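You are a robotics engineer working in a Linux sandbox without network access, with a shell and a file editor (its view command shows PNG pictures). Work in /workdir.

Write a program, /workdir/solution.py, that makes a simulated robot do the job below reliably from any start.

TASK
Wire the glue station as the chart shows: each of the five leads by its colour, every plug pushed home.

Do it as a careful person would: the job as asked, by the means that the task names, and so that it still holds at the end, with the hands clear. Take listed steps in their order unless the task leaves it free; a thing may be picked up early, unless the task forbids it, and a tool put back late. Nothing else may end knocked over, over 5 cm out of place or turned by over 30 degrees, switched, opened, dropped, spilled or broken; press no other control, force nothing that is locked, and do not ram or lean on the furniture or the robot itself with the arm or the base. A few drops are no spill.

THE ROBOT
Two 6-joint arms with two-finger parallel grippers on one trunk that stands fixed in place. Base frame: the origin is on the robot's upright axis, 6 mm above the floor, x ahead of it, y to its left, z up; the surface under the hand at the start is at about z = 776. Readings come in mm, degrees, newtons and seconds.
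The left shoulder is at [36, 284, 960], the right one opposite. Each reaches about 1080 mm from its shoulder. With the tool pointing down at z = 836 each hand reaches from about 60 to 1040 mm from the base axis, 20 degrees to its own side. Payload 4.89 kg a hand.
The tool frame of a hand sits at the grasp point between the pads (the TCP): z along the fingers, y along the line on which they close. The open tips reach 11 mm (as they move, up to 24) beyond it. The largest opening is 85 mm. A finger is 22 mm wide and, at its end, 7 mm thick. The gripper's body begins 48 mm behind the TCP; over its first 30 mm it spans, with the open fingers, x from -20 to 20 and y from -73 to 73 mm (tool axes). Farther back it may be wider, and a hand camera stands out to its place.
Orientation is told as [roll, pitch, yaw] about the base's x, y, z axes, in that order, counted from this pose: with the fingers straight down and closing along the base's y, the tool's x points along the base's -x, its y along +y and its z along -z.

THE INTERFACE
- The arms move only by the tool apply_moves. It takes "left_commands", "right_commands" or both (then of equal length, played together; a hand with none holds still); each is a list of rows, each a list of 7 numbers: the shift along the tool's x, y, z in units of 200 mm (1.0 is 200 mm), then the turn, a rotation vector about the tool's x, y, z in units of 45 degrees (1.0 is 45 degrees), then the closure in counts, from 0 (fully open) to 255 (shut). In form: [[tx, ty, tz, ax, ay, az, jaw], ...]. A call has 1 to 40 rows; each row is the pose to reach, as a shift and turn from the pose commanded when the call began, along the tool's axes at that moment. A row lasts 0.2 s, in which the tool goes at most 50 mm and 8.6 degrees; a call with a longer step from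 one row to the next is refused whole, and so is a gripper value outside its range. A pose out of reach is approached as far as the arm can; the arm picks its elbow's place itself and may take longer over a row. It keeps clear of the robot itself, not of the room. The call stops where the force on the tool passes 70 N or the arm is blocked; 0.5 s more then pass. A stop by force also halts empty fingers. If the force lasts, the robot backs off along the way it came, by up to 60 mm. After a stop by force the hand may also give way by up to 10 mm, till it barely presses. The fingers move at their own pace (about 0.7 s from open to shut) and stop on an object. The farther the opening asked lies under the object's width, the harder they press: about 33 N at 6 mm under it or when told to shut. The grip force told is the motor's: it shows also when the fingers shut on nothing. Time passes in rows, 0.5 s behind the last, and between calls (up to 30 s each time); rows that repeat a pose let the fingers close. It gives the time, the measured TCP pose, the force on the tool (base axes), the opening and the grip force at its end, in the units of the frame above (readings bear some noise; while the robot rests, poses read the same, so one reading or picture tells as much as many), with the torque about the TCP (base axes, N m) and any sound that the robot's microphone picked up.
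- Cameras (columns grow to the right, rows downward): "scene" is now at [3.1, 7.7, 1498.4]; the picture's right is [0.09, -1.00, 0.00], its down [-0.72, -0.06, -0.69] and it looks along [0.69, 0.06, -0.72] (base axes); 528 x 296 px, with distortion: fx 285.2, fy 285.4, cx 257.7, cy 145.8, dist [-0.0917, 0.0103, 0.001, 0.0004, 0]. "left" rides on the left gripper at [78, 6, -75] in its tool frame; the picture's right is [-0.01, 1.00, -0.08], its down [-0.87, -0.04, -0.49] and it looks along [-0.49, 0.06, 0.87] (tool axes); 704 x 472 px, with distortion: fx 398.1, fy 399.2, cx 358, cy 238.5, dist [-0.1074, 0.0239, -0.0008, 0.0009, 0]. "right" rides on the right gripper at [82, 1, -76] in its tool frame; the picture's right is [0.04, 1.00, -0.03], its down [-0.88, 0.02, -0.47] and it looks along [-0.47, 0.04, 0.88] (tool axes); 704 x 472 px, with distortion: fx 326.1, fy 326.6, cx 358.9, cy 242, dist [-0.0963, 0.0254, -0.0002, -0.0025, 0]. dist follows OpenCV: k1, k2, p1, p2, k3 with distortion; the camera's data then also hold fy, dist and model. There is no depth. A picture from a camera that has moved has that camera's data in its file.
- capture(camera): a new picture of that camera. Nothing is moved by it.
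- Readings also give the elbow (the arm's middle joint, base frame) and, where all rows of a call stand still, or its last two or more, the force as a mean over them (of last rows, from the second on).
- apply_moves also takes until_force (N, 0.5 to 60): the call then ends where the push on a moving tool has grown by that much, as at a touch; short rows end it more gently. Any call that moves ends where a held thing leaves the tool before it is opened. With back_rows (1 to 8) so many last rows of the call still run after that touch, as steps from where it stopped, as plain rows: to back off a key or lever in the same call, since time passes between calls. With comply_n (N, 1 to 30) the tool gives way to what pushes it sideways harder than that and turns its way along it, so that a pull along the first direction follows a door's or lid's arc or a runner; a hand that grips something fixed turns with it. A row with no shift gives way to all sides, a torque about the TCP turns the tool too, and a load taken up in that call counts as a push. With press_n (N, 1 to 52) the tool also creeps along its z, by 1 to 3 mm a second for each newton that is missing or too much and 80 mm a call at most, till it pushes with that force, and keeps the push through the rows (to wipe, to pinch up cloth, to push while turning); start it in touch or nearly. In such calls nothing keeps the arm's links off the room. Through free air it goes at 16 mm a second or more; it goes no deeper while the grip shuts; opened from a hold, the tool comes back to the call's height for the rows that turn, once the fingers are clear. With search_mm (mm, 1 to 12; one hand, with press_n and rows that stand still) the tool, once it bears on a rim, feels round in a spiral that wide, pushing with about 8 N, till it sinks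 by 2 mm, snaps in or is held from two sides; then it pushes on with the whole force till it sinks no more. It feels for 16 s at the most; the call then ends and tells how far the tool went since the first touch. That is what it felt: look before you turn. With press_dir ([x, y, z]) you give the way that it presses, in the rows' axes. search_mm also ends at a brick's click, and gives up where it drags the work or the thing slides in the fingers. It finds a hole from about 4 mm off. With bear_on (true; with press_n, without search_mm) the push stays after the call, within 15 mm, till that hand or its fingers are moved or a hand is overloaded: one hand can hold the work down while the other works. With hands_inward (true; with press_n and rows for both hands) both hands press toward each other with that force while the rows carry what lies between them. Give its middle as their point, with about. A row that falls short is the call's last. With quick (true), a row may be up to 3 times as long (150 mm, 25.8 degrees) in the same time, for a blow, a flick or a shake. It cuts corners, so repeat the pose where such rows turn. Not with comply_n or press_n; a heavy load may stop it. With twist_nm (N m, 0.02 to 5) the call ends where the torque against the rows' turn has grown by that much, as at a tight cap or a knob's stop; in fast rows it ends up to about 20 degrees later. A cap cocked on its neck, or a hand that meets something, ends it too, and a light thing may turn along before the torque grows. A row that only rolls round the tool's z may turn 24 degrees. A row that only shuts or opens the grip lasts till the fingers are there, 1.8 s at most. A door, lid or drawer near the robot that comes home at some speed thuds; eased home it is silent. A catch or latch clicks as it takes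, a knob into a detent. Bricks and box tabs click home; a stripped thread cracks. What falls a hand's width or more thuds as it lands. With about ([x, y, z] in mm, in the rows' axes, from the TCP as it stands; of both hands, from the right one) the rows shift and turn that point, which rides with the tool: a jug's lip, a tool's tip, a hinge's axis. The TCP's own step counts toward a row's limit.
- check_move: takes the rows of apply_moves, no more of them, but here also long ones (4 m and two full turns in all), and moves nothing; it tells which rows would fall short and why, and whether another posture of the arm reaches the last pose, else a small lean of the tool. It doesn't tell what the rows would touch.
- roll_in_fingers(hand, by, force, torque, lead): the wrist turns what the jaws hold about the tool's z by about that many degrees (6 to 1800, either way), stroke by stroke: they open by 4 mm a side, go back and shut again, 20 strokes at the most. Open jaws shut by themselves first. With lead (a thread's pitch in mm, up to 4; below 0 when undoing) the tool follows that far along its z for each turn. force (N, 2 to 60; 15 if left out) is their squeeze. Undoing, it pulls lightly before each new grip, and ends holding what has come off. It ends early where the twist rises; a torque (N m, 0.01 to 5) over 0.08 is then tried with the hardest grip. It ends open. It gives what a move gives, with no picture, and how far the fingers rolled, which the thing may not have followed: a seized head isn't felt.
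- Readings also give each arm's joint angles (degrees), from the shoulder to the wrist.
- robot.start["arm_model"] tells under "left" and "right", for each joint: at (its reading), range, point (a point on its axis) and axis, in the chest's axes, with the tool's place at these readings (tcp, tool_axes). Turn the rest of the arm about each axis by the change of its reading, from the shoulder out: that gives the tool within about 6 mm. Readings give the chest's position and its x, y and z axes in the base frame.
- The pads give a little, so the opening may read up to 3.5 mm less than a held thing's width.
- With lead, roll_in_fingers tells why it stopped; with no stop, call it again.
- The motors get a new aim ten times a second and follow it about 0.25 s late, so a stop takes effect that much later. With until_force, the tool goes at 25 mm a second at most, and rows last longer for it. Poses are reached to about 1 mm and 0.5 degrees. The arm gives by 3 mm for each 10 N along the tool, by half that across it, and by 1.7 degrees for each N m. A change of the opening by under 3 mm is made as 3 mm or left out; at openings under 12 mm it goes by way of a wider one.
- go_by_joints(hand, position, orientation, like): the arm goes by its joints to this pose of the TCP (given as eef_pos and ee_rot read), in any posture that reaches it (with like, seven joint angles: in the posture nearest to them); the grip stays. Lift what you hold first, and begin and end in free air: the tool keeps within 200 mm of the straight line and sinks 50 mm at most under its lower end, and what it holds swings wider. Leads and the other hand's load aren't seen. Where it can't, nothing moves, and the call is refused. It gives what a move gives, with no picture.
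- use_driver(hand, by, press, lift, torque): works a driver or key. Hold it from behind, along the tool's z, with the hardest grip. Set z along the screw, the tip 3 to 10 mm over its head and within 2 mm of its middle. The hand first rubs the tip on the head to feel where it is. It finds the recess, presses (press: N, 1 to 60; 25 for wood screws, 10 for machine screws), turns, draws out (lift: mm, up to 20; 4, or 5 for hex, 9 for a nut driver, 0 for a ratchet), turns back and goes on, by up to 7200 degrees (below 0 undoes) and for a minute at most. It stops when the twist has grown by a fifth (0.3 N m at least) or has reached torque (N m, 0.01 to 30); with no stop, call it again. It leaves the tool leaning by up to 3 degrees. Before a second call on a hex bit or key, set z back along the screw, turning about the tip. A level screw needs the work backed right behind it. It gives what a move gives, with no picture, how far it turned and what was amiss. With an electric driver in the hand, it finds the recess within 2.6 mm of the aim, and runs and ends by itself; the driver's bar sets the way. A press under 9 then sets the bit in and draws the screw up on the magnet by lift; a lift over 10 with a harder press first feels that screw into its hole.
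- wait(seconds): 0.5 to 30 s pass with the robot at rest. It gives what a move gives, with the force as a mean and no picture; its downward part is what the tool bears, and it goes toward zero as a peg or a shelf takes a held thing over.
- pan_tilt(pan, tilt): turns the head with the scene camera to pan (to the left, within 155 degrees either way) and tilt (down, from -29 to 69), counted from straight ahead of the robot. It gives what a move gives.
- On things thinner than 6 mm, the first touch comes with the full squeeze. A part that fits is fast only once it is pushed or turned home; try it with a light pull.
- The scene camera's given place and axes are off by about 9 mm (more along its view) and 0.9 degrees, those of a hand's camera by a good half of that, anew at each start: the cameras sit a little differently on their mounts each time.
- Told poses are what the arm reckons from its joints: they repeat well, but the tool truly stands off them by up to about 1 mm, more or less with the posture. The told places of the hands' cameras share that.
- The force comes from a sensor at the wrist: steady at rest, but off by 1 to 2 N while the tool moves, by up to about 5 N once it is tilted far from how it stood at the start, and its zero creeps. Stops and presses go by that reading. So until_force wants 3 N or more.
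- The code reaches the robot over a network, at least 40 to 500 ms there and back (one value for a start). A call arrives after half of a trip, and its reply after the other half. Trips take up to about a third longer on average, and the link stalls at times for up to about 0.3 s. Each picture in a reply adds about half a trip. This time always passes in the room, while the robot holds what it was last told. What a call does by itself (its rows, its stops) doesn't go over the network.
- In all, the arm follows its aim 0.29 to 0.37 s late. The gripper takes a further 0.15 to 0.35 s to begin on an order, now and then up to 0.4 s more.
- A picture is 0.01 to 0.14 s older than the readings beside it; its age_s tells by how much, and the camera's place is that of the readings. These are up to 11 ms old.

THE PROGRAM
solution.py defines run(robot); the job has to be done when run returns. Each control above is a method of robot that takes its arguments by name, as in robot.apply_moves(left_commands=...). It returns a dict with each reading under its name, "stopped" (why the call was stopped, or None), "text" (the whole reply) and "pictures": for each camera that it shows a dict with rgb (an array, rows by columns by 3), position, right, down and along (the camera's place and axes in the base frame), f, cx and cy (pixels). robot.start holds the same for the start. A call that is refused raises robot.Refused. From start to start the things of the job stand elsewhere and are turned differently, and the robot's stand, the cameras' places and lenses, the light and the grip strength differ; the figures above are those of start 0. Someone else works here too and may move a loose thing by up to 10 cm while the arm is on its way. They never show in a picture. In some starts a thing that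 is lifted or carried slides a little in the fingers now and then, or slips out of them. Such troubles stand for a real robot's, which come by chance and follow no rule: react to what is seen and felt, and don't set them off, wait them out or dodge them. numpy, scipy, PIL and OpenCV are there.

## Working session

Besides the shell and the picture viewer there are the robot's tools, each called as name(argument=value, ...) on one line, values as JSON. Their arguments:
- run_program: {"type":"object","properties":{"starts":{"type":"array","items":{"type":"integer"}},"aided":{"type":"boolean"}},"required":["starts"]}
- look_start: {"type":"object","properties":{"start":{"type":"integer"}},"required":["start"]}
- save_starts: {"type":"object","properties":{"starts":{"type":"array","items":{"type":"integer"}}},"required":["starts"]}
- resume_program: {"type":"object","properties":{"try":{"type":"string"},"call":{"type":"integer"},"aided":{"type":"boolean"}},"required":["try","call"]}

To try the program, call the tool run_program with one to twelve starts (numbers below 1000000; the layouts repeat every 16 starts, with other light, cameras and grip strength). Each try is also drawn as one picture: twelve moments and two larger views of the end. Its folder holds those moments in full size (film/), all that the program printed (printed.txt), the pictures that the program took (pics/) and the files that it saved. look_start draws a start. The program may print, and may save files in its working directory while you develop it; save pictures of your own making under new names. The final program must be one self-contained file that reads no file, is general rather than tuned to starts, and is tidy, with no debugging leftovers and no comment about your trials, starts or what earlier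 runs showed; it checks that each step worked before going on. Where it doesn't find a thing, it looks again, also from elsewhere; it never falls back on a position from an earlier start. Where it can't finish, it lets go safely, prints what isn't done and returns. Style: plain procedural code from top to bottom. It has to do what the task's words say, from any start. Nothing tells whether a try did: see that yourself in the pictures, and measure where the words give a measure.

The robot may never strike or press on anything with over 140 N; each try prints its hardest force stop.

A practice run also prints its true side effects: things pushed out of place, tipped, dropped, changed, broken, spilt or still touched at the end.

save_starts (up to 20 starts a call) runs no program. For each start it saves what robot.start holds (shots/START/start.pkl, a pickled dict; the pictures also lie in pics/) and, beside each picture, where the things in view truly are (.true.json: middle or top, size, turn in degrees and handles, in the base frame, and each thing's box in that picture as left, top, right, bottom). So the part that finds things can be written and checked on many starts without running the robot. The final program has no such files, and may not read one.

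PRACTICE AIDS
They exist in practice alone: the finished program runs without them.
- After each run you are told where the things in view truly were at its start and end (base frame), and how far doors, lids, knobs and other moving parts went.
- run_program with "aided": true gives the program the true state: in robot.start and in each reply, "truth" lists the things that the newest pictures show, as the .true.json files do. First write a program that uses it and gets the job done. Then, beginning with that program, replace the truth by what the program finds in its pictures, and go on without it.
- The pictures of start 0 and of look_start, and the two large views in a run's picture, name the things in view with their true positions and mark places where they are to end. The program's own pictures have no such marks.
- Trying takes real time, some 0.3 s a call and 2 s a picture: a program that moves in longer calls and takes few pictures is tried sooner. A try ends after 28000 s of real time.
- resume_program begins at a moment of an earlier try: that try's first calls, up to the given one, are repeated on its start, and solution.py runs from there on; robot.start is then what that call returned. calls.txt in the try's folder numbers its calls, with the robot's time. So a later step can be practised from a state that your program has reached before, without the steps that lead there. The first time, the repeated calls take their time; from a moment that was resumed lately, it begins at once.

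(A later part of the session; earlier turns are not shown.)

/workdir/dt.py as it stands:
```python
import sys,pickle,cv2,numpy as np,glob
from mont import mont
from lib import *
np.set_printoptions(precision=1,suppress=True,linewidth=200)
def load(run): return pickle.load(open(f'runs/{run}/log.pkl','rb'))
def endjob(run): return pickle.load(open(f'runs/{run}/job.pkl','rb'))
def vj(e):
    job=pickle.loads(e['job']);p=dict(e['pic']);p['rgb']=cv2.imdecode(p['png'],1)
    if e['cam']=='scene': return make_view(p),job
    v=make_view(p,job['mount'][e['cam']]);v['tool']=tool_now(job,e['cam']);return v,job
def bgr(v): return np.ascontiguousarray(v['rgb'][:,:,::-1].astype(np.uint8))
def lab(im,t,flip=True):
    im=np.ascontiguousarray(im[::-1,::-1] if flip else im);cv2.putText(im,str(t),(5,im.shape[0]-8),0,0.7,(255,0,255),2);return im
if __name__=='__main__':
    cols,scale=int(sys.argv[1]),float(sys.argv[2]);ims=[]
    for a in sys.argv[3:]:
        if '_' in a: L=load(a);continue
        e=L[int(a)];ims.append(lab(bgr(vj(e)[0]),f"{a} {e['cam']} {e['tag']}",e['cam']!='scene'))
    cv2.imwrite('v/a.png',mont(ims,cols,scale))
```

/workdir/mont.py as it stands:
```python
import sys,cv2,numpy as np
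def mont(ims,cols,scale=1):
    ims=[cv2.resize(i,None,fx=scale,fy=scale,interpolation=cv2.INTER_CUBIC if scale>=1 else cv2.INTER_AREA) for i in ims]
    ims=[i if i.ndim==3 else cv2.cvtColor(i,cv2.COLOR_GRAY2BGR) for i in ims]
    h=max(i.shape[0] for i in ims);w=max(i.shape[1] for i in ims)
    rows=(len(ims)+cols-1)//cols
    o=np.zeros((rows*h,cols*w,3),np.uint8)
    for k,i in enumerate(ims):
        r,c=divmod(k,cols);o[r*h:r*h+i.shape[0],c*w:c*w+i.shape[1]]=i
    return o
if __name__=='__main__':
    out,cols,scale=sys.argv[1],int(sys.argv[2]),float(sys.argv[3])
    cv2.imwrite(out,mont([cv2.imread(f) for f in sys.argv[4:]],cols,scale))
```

resume_program(try="018_start17", call=72)

```text
start 17: the program ran to its end; ended at 152 s after 14 calls; force stops 0; side effects: none; picture: runs/019_start17/film.png
truly, at the start (base frame, mm): black lead middle [617.0, 130.0, 700.0]; black plug middle [654.0, -12.0, 704.0], turned -170.0 degrees; black plug middle [670.0, 3.0, 704.0], turned 16.0 degrees; yellow lead middle [795.0, -161.0, 700.0]; yellow plug middle [761.0, -28.0, 704.0], turned -137.0 degrees; yellow plug middle [774.0, -12.0, 704.0], turned 158.0 degrees; red lead middle [619.0, 248.0, 701.0]; red plug middle [714.0, 145.0, 704.0], turned -161.0 degrees; red plug middle [736.0, 138.0, 704.0], turned -50.0 degrees; blue lead middle [628.0, -243.0, 702.0]; blue plug middle [662.0, -121.0, 704.0], turned -21.0 degrees; blue plug middle [705.0, -94.0, 704.0], turned -2.0 degrees; green lead middle [714.0, -344.0, 700.0]; green plug middle [613.0, -271.0, 704.0], turned -3.0 degrees; green plug middle [652.0, -227.0, 704.0], turned -168.0 degrees
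truly, at the end (base frame, mm): black lead middle [617.0, 130.0, 700.0]; black plug middle [654.0, -12.0, 704.0], turned -170.0 degrees; black plug middle [670.0, 3.0, 704.0], turned 16.0 degrees; yellow lead middle [795.0, -160.0, 700.0]; yellow plug middle [761.0, -28.0, 704.0], turned -138.0 degrees; yellow plug middle [781.0, -9.0, 704.0], turned 54.0 degrees; red lead middle [619.0, 248.0, 701.0]; red plug middle [714.0, 145.0, 704.0], turned -161.0 degrees; red plug middle [736.0, 138.0, 704.0], turned -50.0 degrees; blue lead middle [628.0, -243.0, 702.0]; blue plug middle [662.0, -121.0, 704.0], turned -21.0 degrees; blue plug middle [705.0, -94.0, 704.0], turned -2.0 degrees; green lead middle [714.0, -344.0, 700.0]; green plug middle [613.0, -271.0, 704.0], turned -3.0 degrees; green plug middle [652.0, -227.0, 704.0], turned -168.0 degrees; wiring chart middle [1065.0, 72.0, 841.0], turned -86.0 degrees
```

resume_program(try="018_start17", call=314)

```text
start 17: the program ran to its end; ended at 669 s after 14 calls; force stops 0; side effects: none; picture: runs/020_start17/film.png
truly, at the start (base frame, mm): black lead middle [617.0, 130.0, 700.0]; black plug middle [654.0, -12.0, 704.0], turned -170.0 degrees; black plug middle [670.0, 3.0, 704.0], turned 16.0 degrees; yellow lead middle [795.0, -161.0, 700.0]; yellow plug middle [761.0, -28.0, 704.0], turned -137.0 degrees; yellow plug middle [774.0, -12.0, 704.0], turned 158.0 degrees; red lead middle [619.0, 248.0, 701.0]; red plug middle [714.0, 145.0, 704.0], turned -161.0 degrees; red plug middle [736.0, 138.0, 704.0], turned -50.0 degrees; blue lead middle [628.0, -243.0, 702.0]; blue plug middle [662.0, -121.0, 704.0], turned -21.0 degrees; blue plug middle [705.0, -94.0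, 704.0], turned -2.0 degrees; green lead middle [714.0, -344.0, 700.0]; green plug middle [613.0, -271.0, 704.0], turned -3.0 degrees; green plug middle [652.0, -227.0, 704.0], turned -168.0 degrees
truly, at the end (base frame, mm): black lead middle [617.0, 130.0, 700.0]; black plug middle [654.0, -12.0, 704.0], turned -170.0 degrees; black plug middle [670.0, 3.0, 704.0], turned 16.0 degrees; yellow lead middle [795.0, -161.0, 700.0]; yellow plug middle [760.0, -27.0, 704.0], turned -138.0 degrees; yellow plug middle [773.0, -12.0, 704.0], turned 107.0 degrees; red lead middle [623.0, 253.0, 700.0]; red plug middle [716.0, 145.0, 704.0], turned 14.0 degrees; red plug middle [741.0, 143.0, 704.0], turned -166.0 degrees; blue lead middle [716.0, -142.0, 715.0]; blue plug middle [839.0, 11.0, 737.0], turned 71.0 degrees; blue plug middle [856.0, -289.0, 737.0], turned -43.0 degrees; green lead middle [755.0, -218.0, 718.0]; green plug middle [831.0, -32.0, 736.0], turned 50.0 degrees; green plug middle [853.0, -397.0, 737.0], turned -26.0 degrees; wiring chart middle [1065.0, 72.0, 841.0], turned -86.0 degrees
```

```bash
cd /workdir && grep -hE '^R|Error' runs/019_start17/trace.txt runs/020_start17/trace.txt; python dt.py 3 0.75 018_start18 87 91 111 018_start28 75 79 107
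```

```text
R [('yellow', array([762.3, -29. , 703.9]), 120), ('yellow', array([774.2, -13.3, 703.9]), 106)]
R [-0.5  0.   1.3] [-0.   0.1 10.6] 5.2
R [-1.6 -0.3  5.8] [ 0.2  0.2 10.4] 5.2
R [-1.7 -0.3  6.8] [0.4 0.3 9.8] 8.8
R [-1.5 -0.1  8. ] [0.6 0.7 8.7] 13.2
R [-0.8  0.3  8.5] [1.4 0.8 7.8] 16.8
R [-1.6 -0.5  2. ] [1.1 0.6 8. ] 16.0
R [('yellow', array([762.4, -28.8, 703.9]), 121), ('yellow', array([781.2, -10.1, 703.9]), 103)]
R [('red', array([710. , 152.8, 703.5]), -61), ('red', array([730.2, 145.5, 703.5]), -56)]
R [-1.2 -3.2  5.8] [-0.5 -0.3 11.8] 0.0
R [-1.1 -2.   6.5] [-0.1 -0.1  9.5] 6.7
R [-2.3 -0.9  6.6] [0.1 0.1 7.8] 10.5
R [-4.  -1.6  6.9] [0.  0.2 6.4] 13.2
R [-1.8 -1.2  9.5] [0.6 0.5 5.7] 16.4
R [-1.4 -1.4  3.1] [0.3 0.1 5.7] 16.4
R [('red', array([711.1, 153.2, 703.5]), -59), ('red', array([735.2, 150.3, 703.5]), -53)]
```

View /workdir/v/a.png

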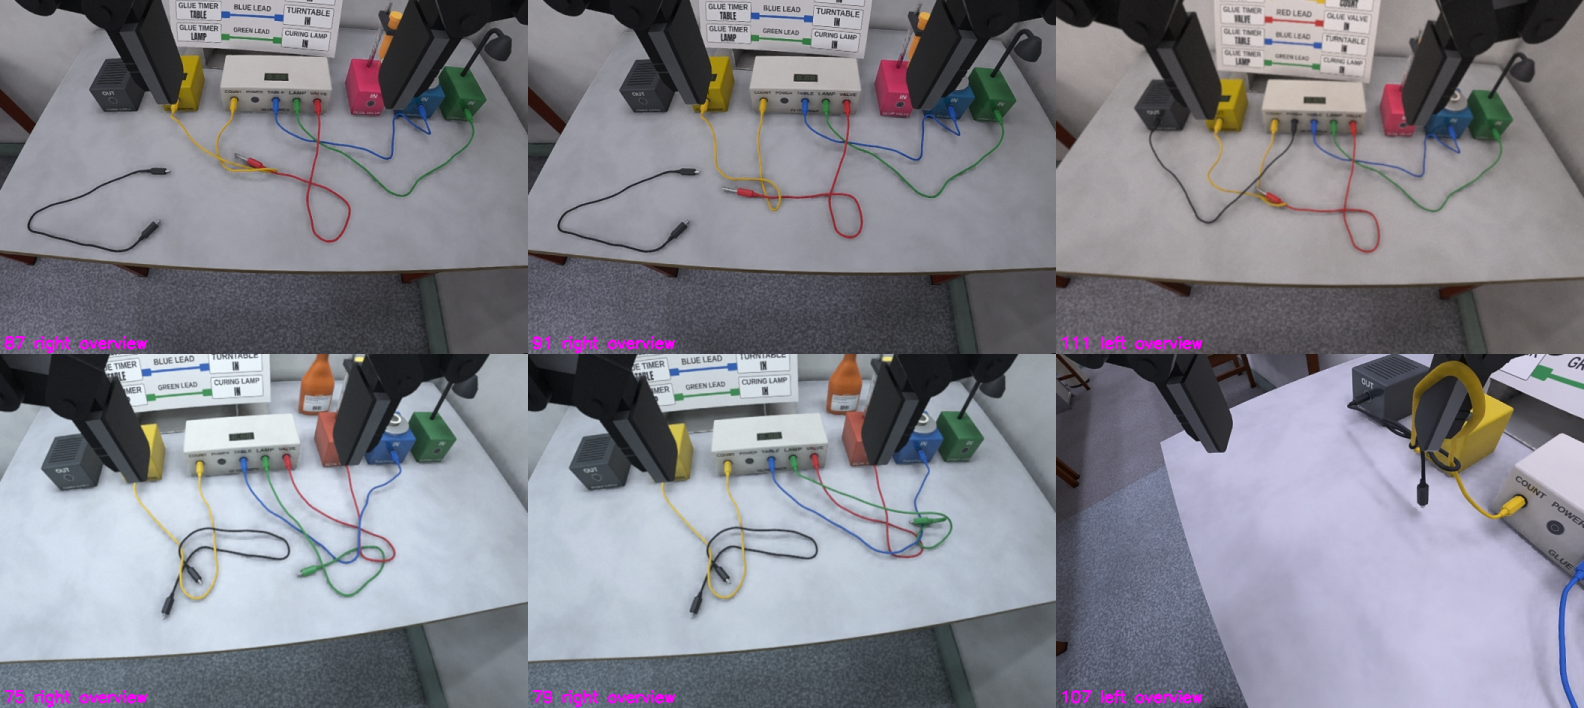

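```bash
cd /workdir && ls && wc -l src/*.py && cat build.sh
```

```text
build.sh
dev
dt.py
e1.py
e2.py
ed.py
gv.py
held.py
lib.py
lie.py
lie2.py
mkres.py
mont.py
pics
pushes.py
runs
shots
showlog.py
shp.py
solution.py
src
start0
summ.py
t_crop.py
t_det.py
t_det2.py
t_home.py
t_plan.py
v
   54 src/a_head.py
   89 src/b_geom.py
   71 src/c_arm.py
   91 src/d_move.py
  154 src/e_sockets.py
  201 src/f_plugs.py
  125 src/g_survey.py
  158 src/h_grip.py
  263 src/i_work.py
   17 src/y_job.py
  110 src/z_run.py
 1333 total
#!/bin/bash
# build.sh final | dev | dev main.py     (lines ending in "# DEV" are dropped in final)
cd /workdir
cat src/[a-y]_*.py > lib.py
if [ "$1" = final ]; then cat lib.py src/z_run.py | grep -v '# DEV$' > solution.py
else cat lib.py ${2:-src/z_run.py} dev/wrap.py > solution.py; fi
cat src/z_run.py >> lib.py; echo 'def dbg(*a): print(*a)' >> lib.py
python -c "import solution" && wc -l solution.py
```

```bash
cd /workdir && cat src/a_head.py src/b_geom.py src/c_arm.py src/d_move.py
```

```text
"""Wires the glue station.

The hand cameras find the sockets and are calibrated on them. Each plug is then taken from
the table with the hand leaning back and pushed into its socket until it snaps home. A plug
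that lies awkwardly is first laid down on a free spot.

Lengths are in mm and angles in degrees. A pose is (TCP position, yaw, tilt): yaw is the
heading of the side away from the camera, tilt how far the fingers lean towards that heading.
"""
import itertools

import cv2
import numpy as np
from scipy import ndimage
from scipy.optimize import least_squares
from scipy.spatial.transform import Rotation

UP = np.array([0.0, 0.0, 1.0])
TOOL_DOWN = np.diag([-1.0, 1.0, -1.0])
SIDE = {"left": 1, "right": -1}
OTHER = {"left": "right", "right": "left"}
WIDE = 85.0
SOCKET_HEIGHT = 41.0
PLUG_RADIUS = 6.3

# A carried lead that pulls with this many newtons has caught on something.
SNAG = 8.0

# For plugging in, the hand leans by this much and the plug's body ends this far ahead of the TCP.
WORK_TILT = 30.0
WORK_FRONT = 26.0

# For a hard push the TCP stands this high above the socket; the later ones are for a plug that sits aslant.
BOOT_DROPS = (14.7, 12.5, 16.5)

# The glue timer's sockets from left to right, and the devices on either side of it.
TIMER = ["COUNT", "POWER", "TABLE", "LAMP", "VALVE"]
DEVICES = {"left": ["power supply", "toy counter"], "right": ["glue valve", "turntable", "curing lamp"]}
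DEVICE_TINT = {"power supply": (0.33, 0.33, 0.34), "toy counter": (0.50, 0.41, 0.09),
               "glue valve": (0.62, 0.18, 0.20), "turntable": (0.17, 0.29, 0.54),
               "curing lamp": (0.22, 0.52, 0.26)}

# The station's wiring chart: each lead's left and right socket.
WIRING = {"yellow": ("toy counter", "COUNT"), "blue": ("TABLE", "turntable"), "green": ("LAMP", "curing lamp"),
          "red": ("VALVE", "glue valve"), "black": ("power supply", "POWER")}

# Places from which to look over the bench: before the row, along it, yaw, tilt and distance.
OVERVIEWS = [(170, 0, 0, 5, 500), (130, 220, 0, 0, 440), (60, 40, -25, 0, 400), (230, 100, -15, 10, 480),
             (120, 360, 10, 5, 420)]

# The leads' colours (hue, its spread, least saturation) and the lengths of their pins.
HUES = {"red": (-5, 27, 0.34), "yellow": (48, 26, 0.33), "green": (130, 48, 0.21), "blue": (222, 38, 0.28)}
PINS = {"black": 9.5, "yellow": 14.0, "red": 30.0, "blue": 30.0, "green": 9.5}


# ---------------------------------------------------------------- geometry

def heading(yaw):
    yaw = np.radians(yaw)
    return np.stack([np.cos(yaw), np.sin(yaw), 0 * yaw], -1)


def yaw_of(vector):
    return float(np.degrees(np.arctan2(vector[1], vector[0])))


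def wrap(angle):
    return (angle + 180) % 360 - 180


def length(vector):
    return np.linalg.norm(vector, axis=-1)


def at_height(point, z):
    return np.array([point[0], point[1], z], float)


def tool_axes(yaw, tilt):
    return Rotation.from_euler("ZY", [yaw, -tilt], degrees=True).as_matrix() @ TOOL_DOWN


def make_view(picture, mount=np.zeros(6)):
    """A picture with its camera; mount is a shift and a turn that correct the camera's place."""
    view = {"rgb": np.asarray(picture["rgb"], np.float32),
            "place": np.array(picture["position"], float),
            "axes": np.array([picture["right"], picture["down"], picture["along"]], float).T,
            "lens": np.array([[picture["f"], 0, picture["cx"]],
                              [0, picture.get("fy", picture["f"]), picture["cy"]], [0, 0, 1]]),
            "dist": np.array(picture.get("dist", np.zeros(5)), float)}
    view["grey"] = view["rgb"].mean(2)
    return remounted(view, mount)


def remounted(view, mount):
    turn = Rotation.from_rotvec(mount[3:], degrees=True).as_matrix()
    return dict(view, place=view["place"] + view["axes"] @ mount[:3], axes=view["axes"] @ turn)


def project(view, points):
    local = (points - view["place"]) @ view["axes"]
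    depth = np.maximum(local[..., 2], 1.0)
    x, y = local[..., 0] / depth, local[..., 1] / depth
    k1, k2, p1, p2, k3 = view["dist"]
    r = np.minimum(x * x + y * y, 3.0)
    gain = 1 + r * (k1 + r * (k2 + r * k3))
    bent = np.stack([x * gain + 2 * p1 * x * y + p2 * (r + 2 * x * x),
                     y * gain + 2 * p2 * x * y + p1 * (r + 2 * y * y)], -1)
    return bent * np.diag(view["lens"])[:2] + view["lens"][:2, 2]


def rays(view, pixels):
    flat = cv2.undistortPoints(np.array(pixels, float).reshape(-1, 1, 2), view["lens"], view["dist"])
    return np.c_[flat.reshape(-1, 2), np.ones(len(flat))] @ view["axes"].T


def sample(image, pixels):
    pixels = pixels.astype(np.float32)
    return cv2.remap(image, pixels[..., 0], pixels[..., 1], cv2.INTER_LINEAR,
                     borderMode=cv2.BORDER_REPLICATE)


def in_sight(view, points):
    """Which points lie in the picture, and not behind the open fingers."""
    pixels = project(view, points)
    seen = ((pixels > 1) & (pixels < np.array(view["grey"].shape[::-1]) - 2)).all(-1)
    tcp, axes = view["tool"]
    camera = (view["place"] - tcp) @ axes
    ray = (points - view["place"]) @ axes
    for x in (13, -13):
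        hit = camera + ray * ((x - camera[0]) / np.minimum(ray[..., :1], -1e-6))
        y, z = abs(hit[..., 1]), hit[..., 2]
        seen &= (z > 14) | ((z > -30) & ((y < 37) | (y > 66 - z / 3)))
    return seen


def triangulate(places, directions):
    """The point nearest to all the lines, and its largest distance from one of them."""
    directions = np.array(directions) / length(np.array(directions))[:, None]
    across = np.eye(3) - directions[:, :, None] * directions[:, None, :]
    point = np.linalg.lstsq(across.sum(0), np.einsum("nij,nj->i", across, places), rcond=None)[0]
    return point, length(np.cross(point - np.array(places), directions)).max()


# ---------------------------------------------------------------- what the arms can reach

def arm_chain(arm, angles):
    """The joints' points and axes and the tool's place and axes at these joint angles."""
    turns = Rotation.from_rotvec(arm["axis"] * (angles - arm["at"])[:, None], degrees=True).as_matrix()
    turn, shift, points, axes = np.eye(3), np.zeros(3), [], []
    for point, axis, own in zip(arm["point"], arm["axis"], turns):
        points.append(turn @ point + shift)
        axes.append(turn @ axis)
        turn, shift = turn @ own, shift + turn @ (point - own @ point)
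    return np.array(points), np.array(axes), turn @ arm["tcp"] + shift, turn @ arm["tool_axes"].T


def arm_points(job, hand, pose):
    """Where the joints stand at this pose; None if the arm cannot take it with some reserve."""
    position, yaw, tilt = pose
    arm = job["arms"][hand]
    chest, goal = np.array(job["now"]["chest position"]), tool_axes(yaw, tilt)
    angles = arm["at"].copy()
    angles[-1] += (yaw - yaw_of(-arm["tool_axes"][0])) * arm["axis"][-1, 2]
    for _ in range(16):
        points, axes, tcp, tool = arm_chain(arm, angles)
        miss = np.r_[(position - chest - tcp) / 400, Rotation.from_matrix(goal @ tool.T).as_rotvec()]
        if length(miss) < 0.002:
            free = np.minimum(angles - arm["range"][:, 0], arm["range"][:, 1] - angles)
            fine = (free >= [5, 5, -1, 12, 5, 5, 7]).all() and 25 < abs(angles[5]) < 155
            return points + chest if fine else None
        jacobian = np.c_[np.cross(axes, tcp - points) / 400, axes].T
        step = np.degrees(jacobian.T @ np.linalg.solve(jacobian @ jacobian.T + 1e-4 * np.eye(6), miss))
        angles += step * min(1, 25 / abs(step).max())
    return None


def hand_outline(pose, opening):
    """Points on the outside of the fingers, the gripper's body and the camera."""
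    half = opening / 2
    slabs = [(-11, 11, half + 7, 24), (-8, 8, half + 14, 18), (-14, 14, half + 24, -25),
             (-19, 19, min(half + 38, 73), -45), (-19, 19, min(half + 52, 73), -65),
             (-58, 40, 25, -70), (-45, 45, 45, -100), (62, 102, 24, -62), (-45, 45, 45, -240)]
    local = [(x, side * y, z) for *ends, y, z in slabs for x in ends for side in (-1, 1)]
    return pose[0] + np.array(local) @ tool_axes(*pose[1:]).T


def row_place(job, points):
    """How far the points lie before the devices' fronts, and to the left of the timer's middle."""
    offset = points - job["middle"]
    return -offset @ heading(job["yaw"]), offset @ heading(job["yaw"] + 90)


def row_point(job, before, along, z):
    return at_height(job["middle"] - before * heading(job["yaw"]) + along * heading(job["yaw"] + 90), z)


def room_for(job, hand, pose, opening):
    """Whether the hand reaches this pose and stays clear of the devices and the bench's ends."""
    outline = hand_outline(pose, opening)
    if (row_clearance(job, outline) < 3).any():
        return False
    points = arm_points(job, hand, pose)
    if points is None:
        return False
    return abs(row_place(job, np.r_[outline, points[4:]])[1]).max() < 680


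def row_clearance(job, points):
    """How far the points stand in front of the devices, or above the low ones."""
    before, along = row_place(job, points)
    above = points[..., 2] - job["middle"][2] - np.where(along < -140, 240, 65)
    return np.minimum(np.maximum(before, above), before + 90)


# ---------------------------------------------------------------- moving

def call(job, control, **arguments):
    """Uses one of the robot's controls and keeps its readings."""
    reply = getattr(job["robot"], control)(**arguments)
    job["now"].update(reply)
    job["sounds"].append(str(reply.get("heard", "")))
    return reply


def tool_now(job, hand):
    turn = Rotation.from_euler("xyz", job["now"][hand + "_ee_rot"], degrees=True)
    return np.array(job["now"][hand + "_eef_pos"], float), turn.as_matrix() @ TOOL_DOWN


def pose_now(job, hand):
    position, axes = tool_now(job, hand)
    yaw = job["aim"][hand][1] + wrap(yaw_of(axes[:, 1]) - 90 - job["aim"][hand][1])
    return position, yaw, float(np.degrees(np.arcsin(axes[:, 2] @ heading(yaw))))


def shifted(pose, shift):
    return (pose[0] + shift, *pose[1:])


def move(job, hand, poses, opening=None, step=45.0, rest=0, **options):
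    """Goes through the poses in straight lines, by step mm a row; tells why it stopped short."""
    if opening is not None:
        job["jaw"][hand] = float(np.interp(opening, [0, 13.2, 52.4, 85], [255, 215, 100, 0]))
    track = [np.hstack(job["aim"][hand])]
    for pose in poses:
        change = np.hstack(pose) - track[-1]
        count = int(max(length(change[:3]) / step, length(change[3:]) / 8)) + 1
        track += list(np.linspace(track[-1], np.hstack(pose), count + 1)[1:])
    track += [track[-1]] * rest
    for first in range(0, len(track) - 1, 40):
        origin, axes = track[first][:3], tool_axes(*track[first][3:])
        axes = Rotation.from_rotvec(job["lean"][hand] * heading(track[first][3])).as_matrix() @ axes
        rows = [np.r_[(point[:3] - origin) @ axes / 200,
                      Rotation.from_matrix(axes.T @ tool_axes(*point[3:])).as_rotvec(degrees=True) / 45,
                      job["jaw"][hand]].tolist() for point in track[first + 1:first + 41]]
        stopped = call(job, "apply_moves", **{hand + "_commands": rows}, **options)["stopped"]
        job["lean"][hand] = 0.0
        if stopped:
            break
    # Rows count from the commanded pose. After a stop that is about the measured one.
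    job["aim"][hand] = (track[-1][:3], *track[-1][3:])
    trust = 1.0 if stopped else 0.4
    aim = track[-1] + trust * (np.hstack(pose_now(job, hand)) - track[-1])
    job["aim"][hand] = (aim[:3], *aim[3:])
    job["lean"][hand] = trust * np.arcsin(tool_now(job, hand)[1][2, 1])
    return stopped


def look(job, hand):
    view = make_view(call(job, "capture", camera=hand)["pictures"][hand], job["mount"][hand])
    view["tool"] = tool_now(job, hand)
    return view


def looking_pose(job, hand, target, yaw, tilt, distance):
    """The pose from which the camera sees the target this far away, clear of the fingers."""
    place = job["camera"][hand]
    sight = np.array([11, 0, 85]) - place
    return target - tool_axes(yaw, tilt) @ (place + sight * distance / length(sight)), yaw, tilt


def outward_yaw(job, hand, point):
    return yaw_of(point - job["arms"][hand]["point"][0])


def park(job, hand):
    """Raises the open hand and draws it back to its own side."""
    rest = (np.array([380.0, SIDE[hand] * 340, 1120]), SIDE[hand] * -30.0, 12.0)
    now = job["aim"][hand]
    if length(now[0] - rest[0]) > 10:
        move(job, hand, [shifted(now, UP * np.clip(rest[0][2] - now[0][2] - 200, 0, 100)), rest], WIDE)


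def travel(job, hand, pose, opening):
    """Takes the empty hand to a pose, over everything on the bench and with the other hand away."""
    park(job, OTHER[hand])
    safe = job["middle"][2] + 85
    ends = [shifted(end, -tool_axes(*end[1:])[:, 2] * max(safe - end[0][2], 0)) for end in (job["aim"][hand], pose)]
    way = [hand_outline((point[:3], *point[3:]), opening) for point in np.linspace(*map(np.hstack, ends), 12)]
    lack = -row_clearance(job, np.array(way[1:-1])).min()
    if lack > 0:
        ends[1:1] = [shifted(end, -(lack + 10) * heading(job["yaw"])) for end in ends]
    return move(job, hand, ends + [pose], opening, rest=1)
```

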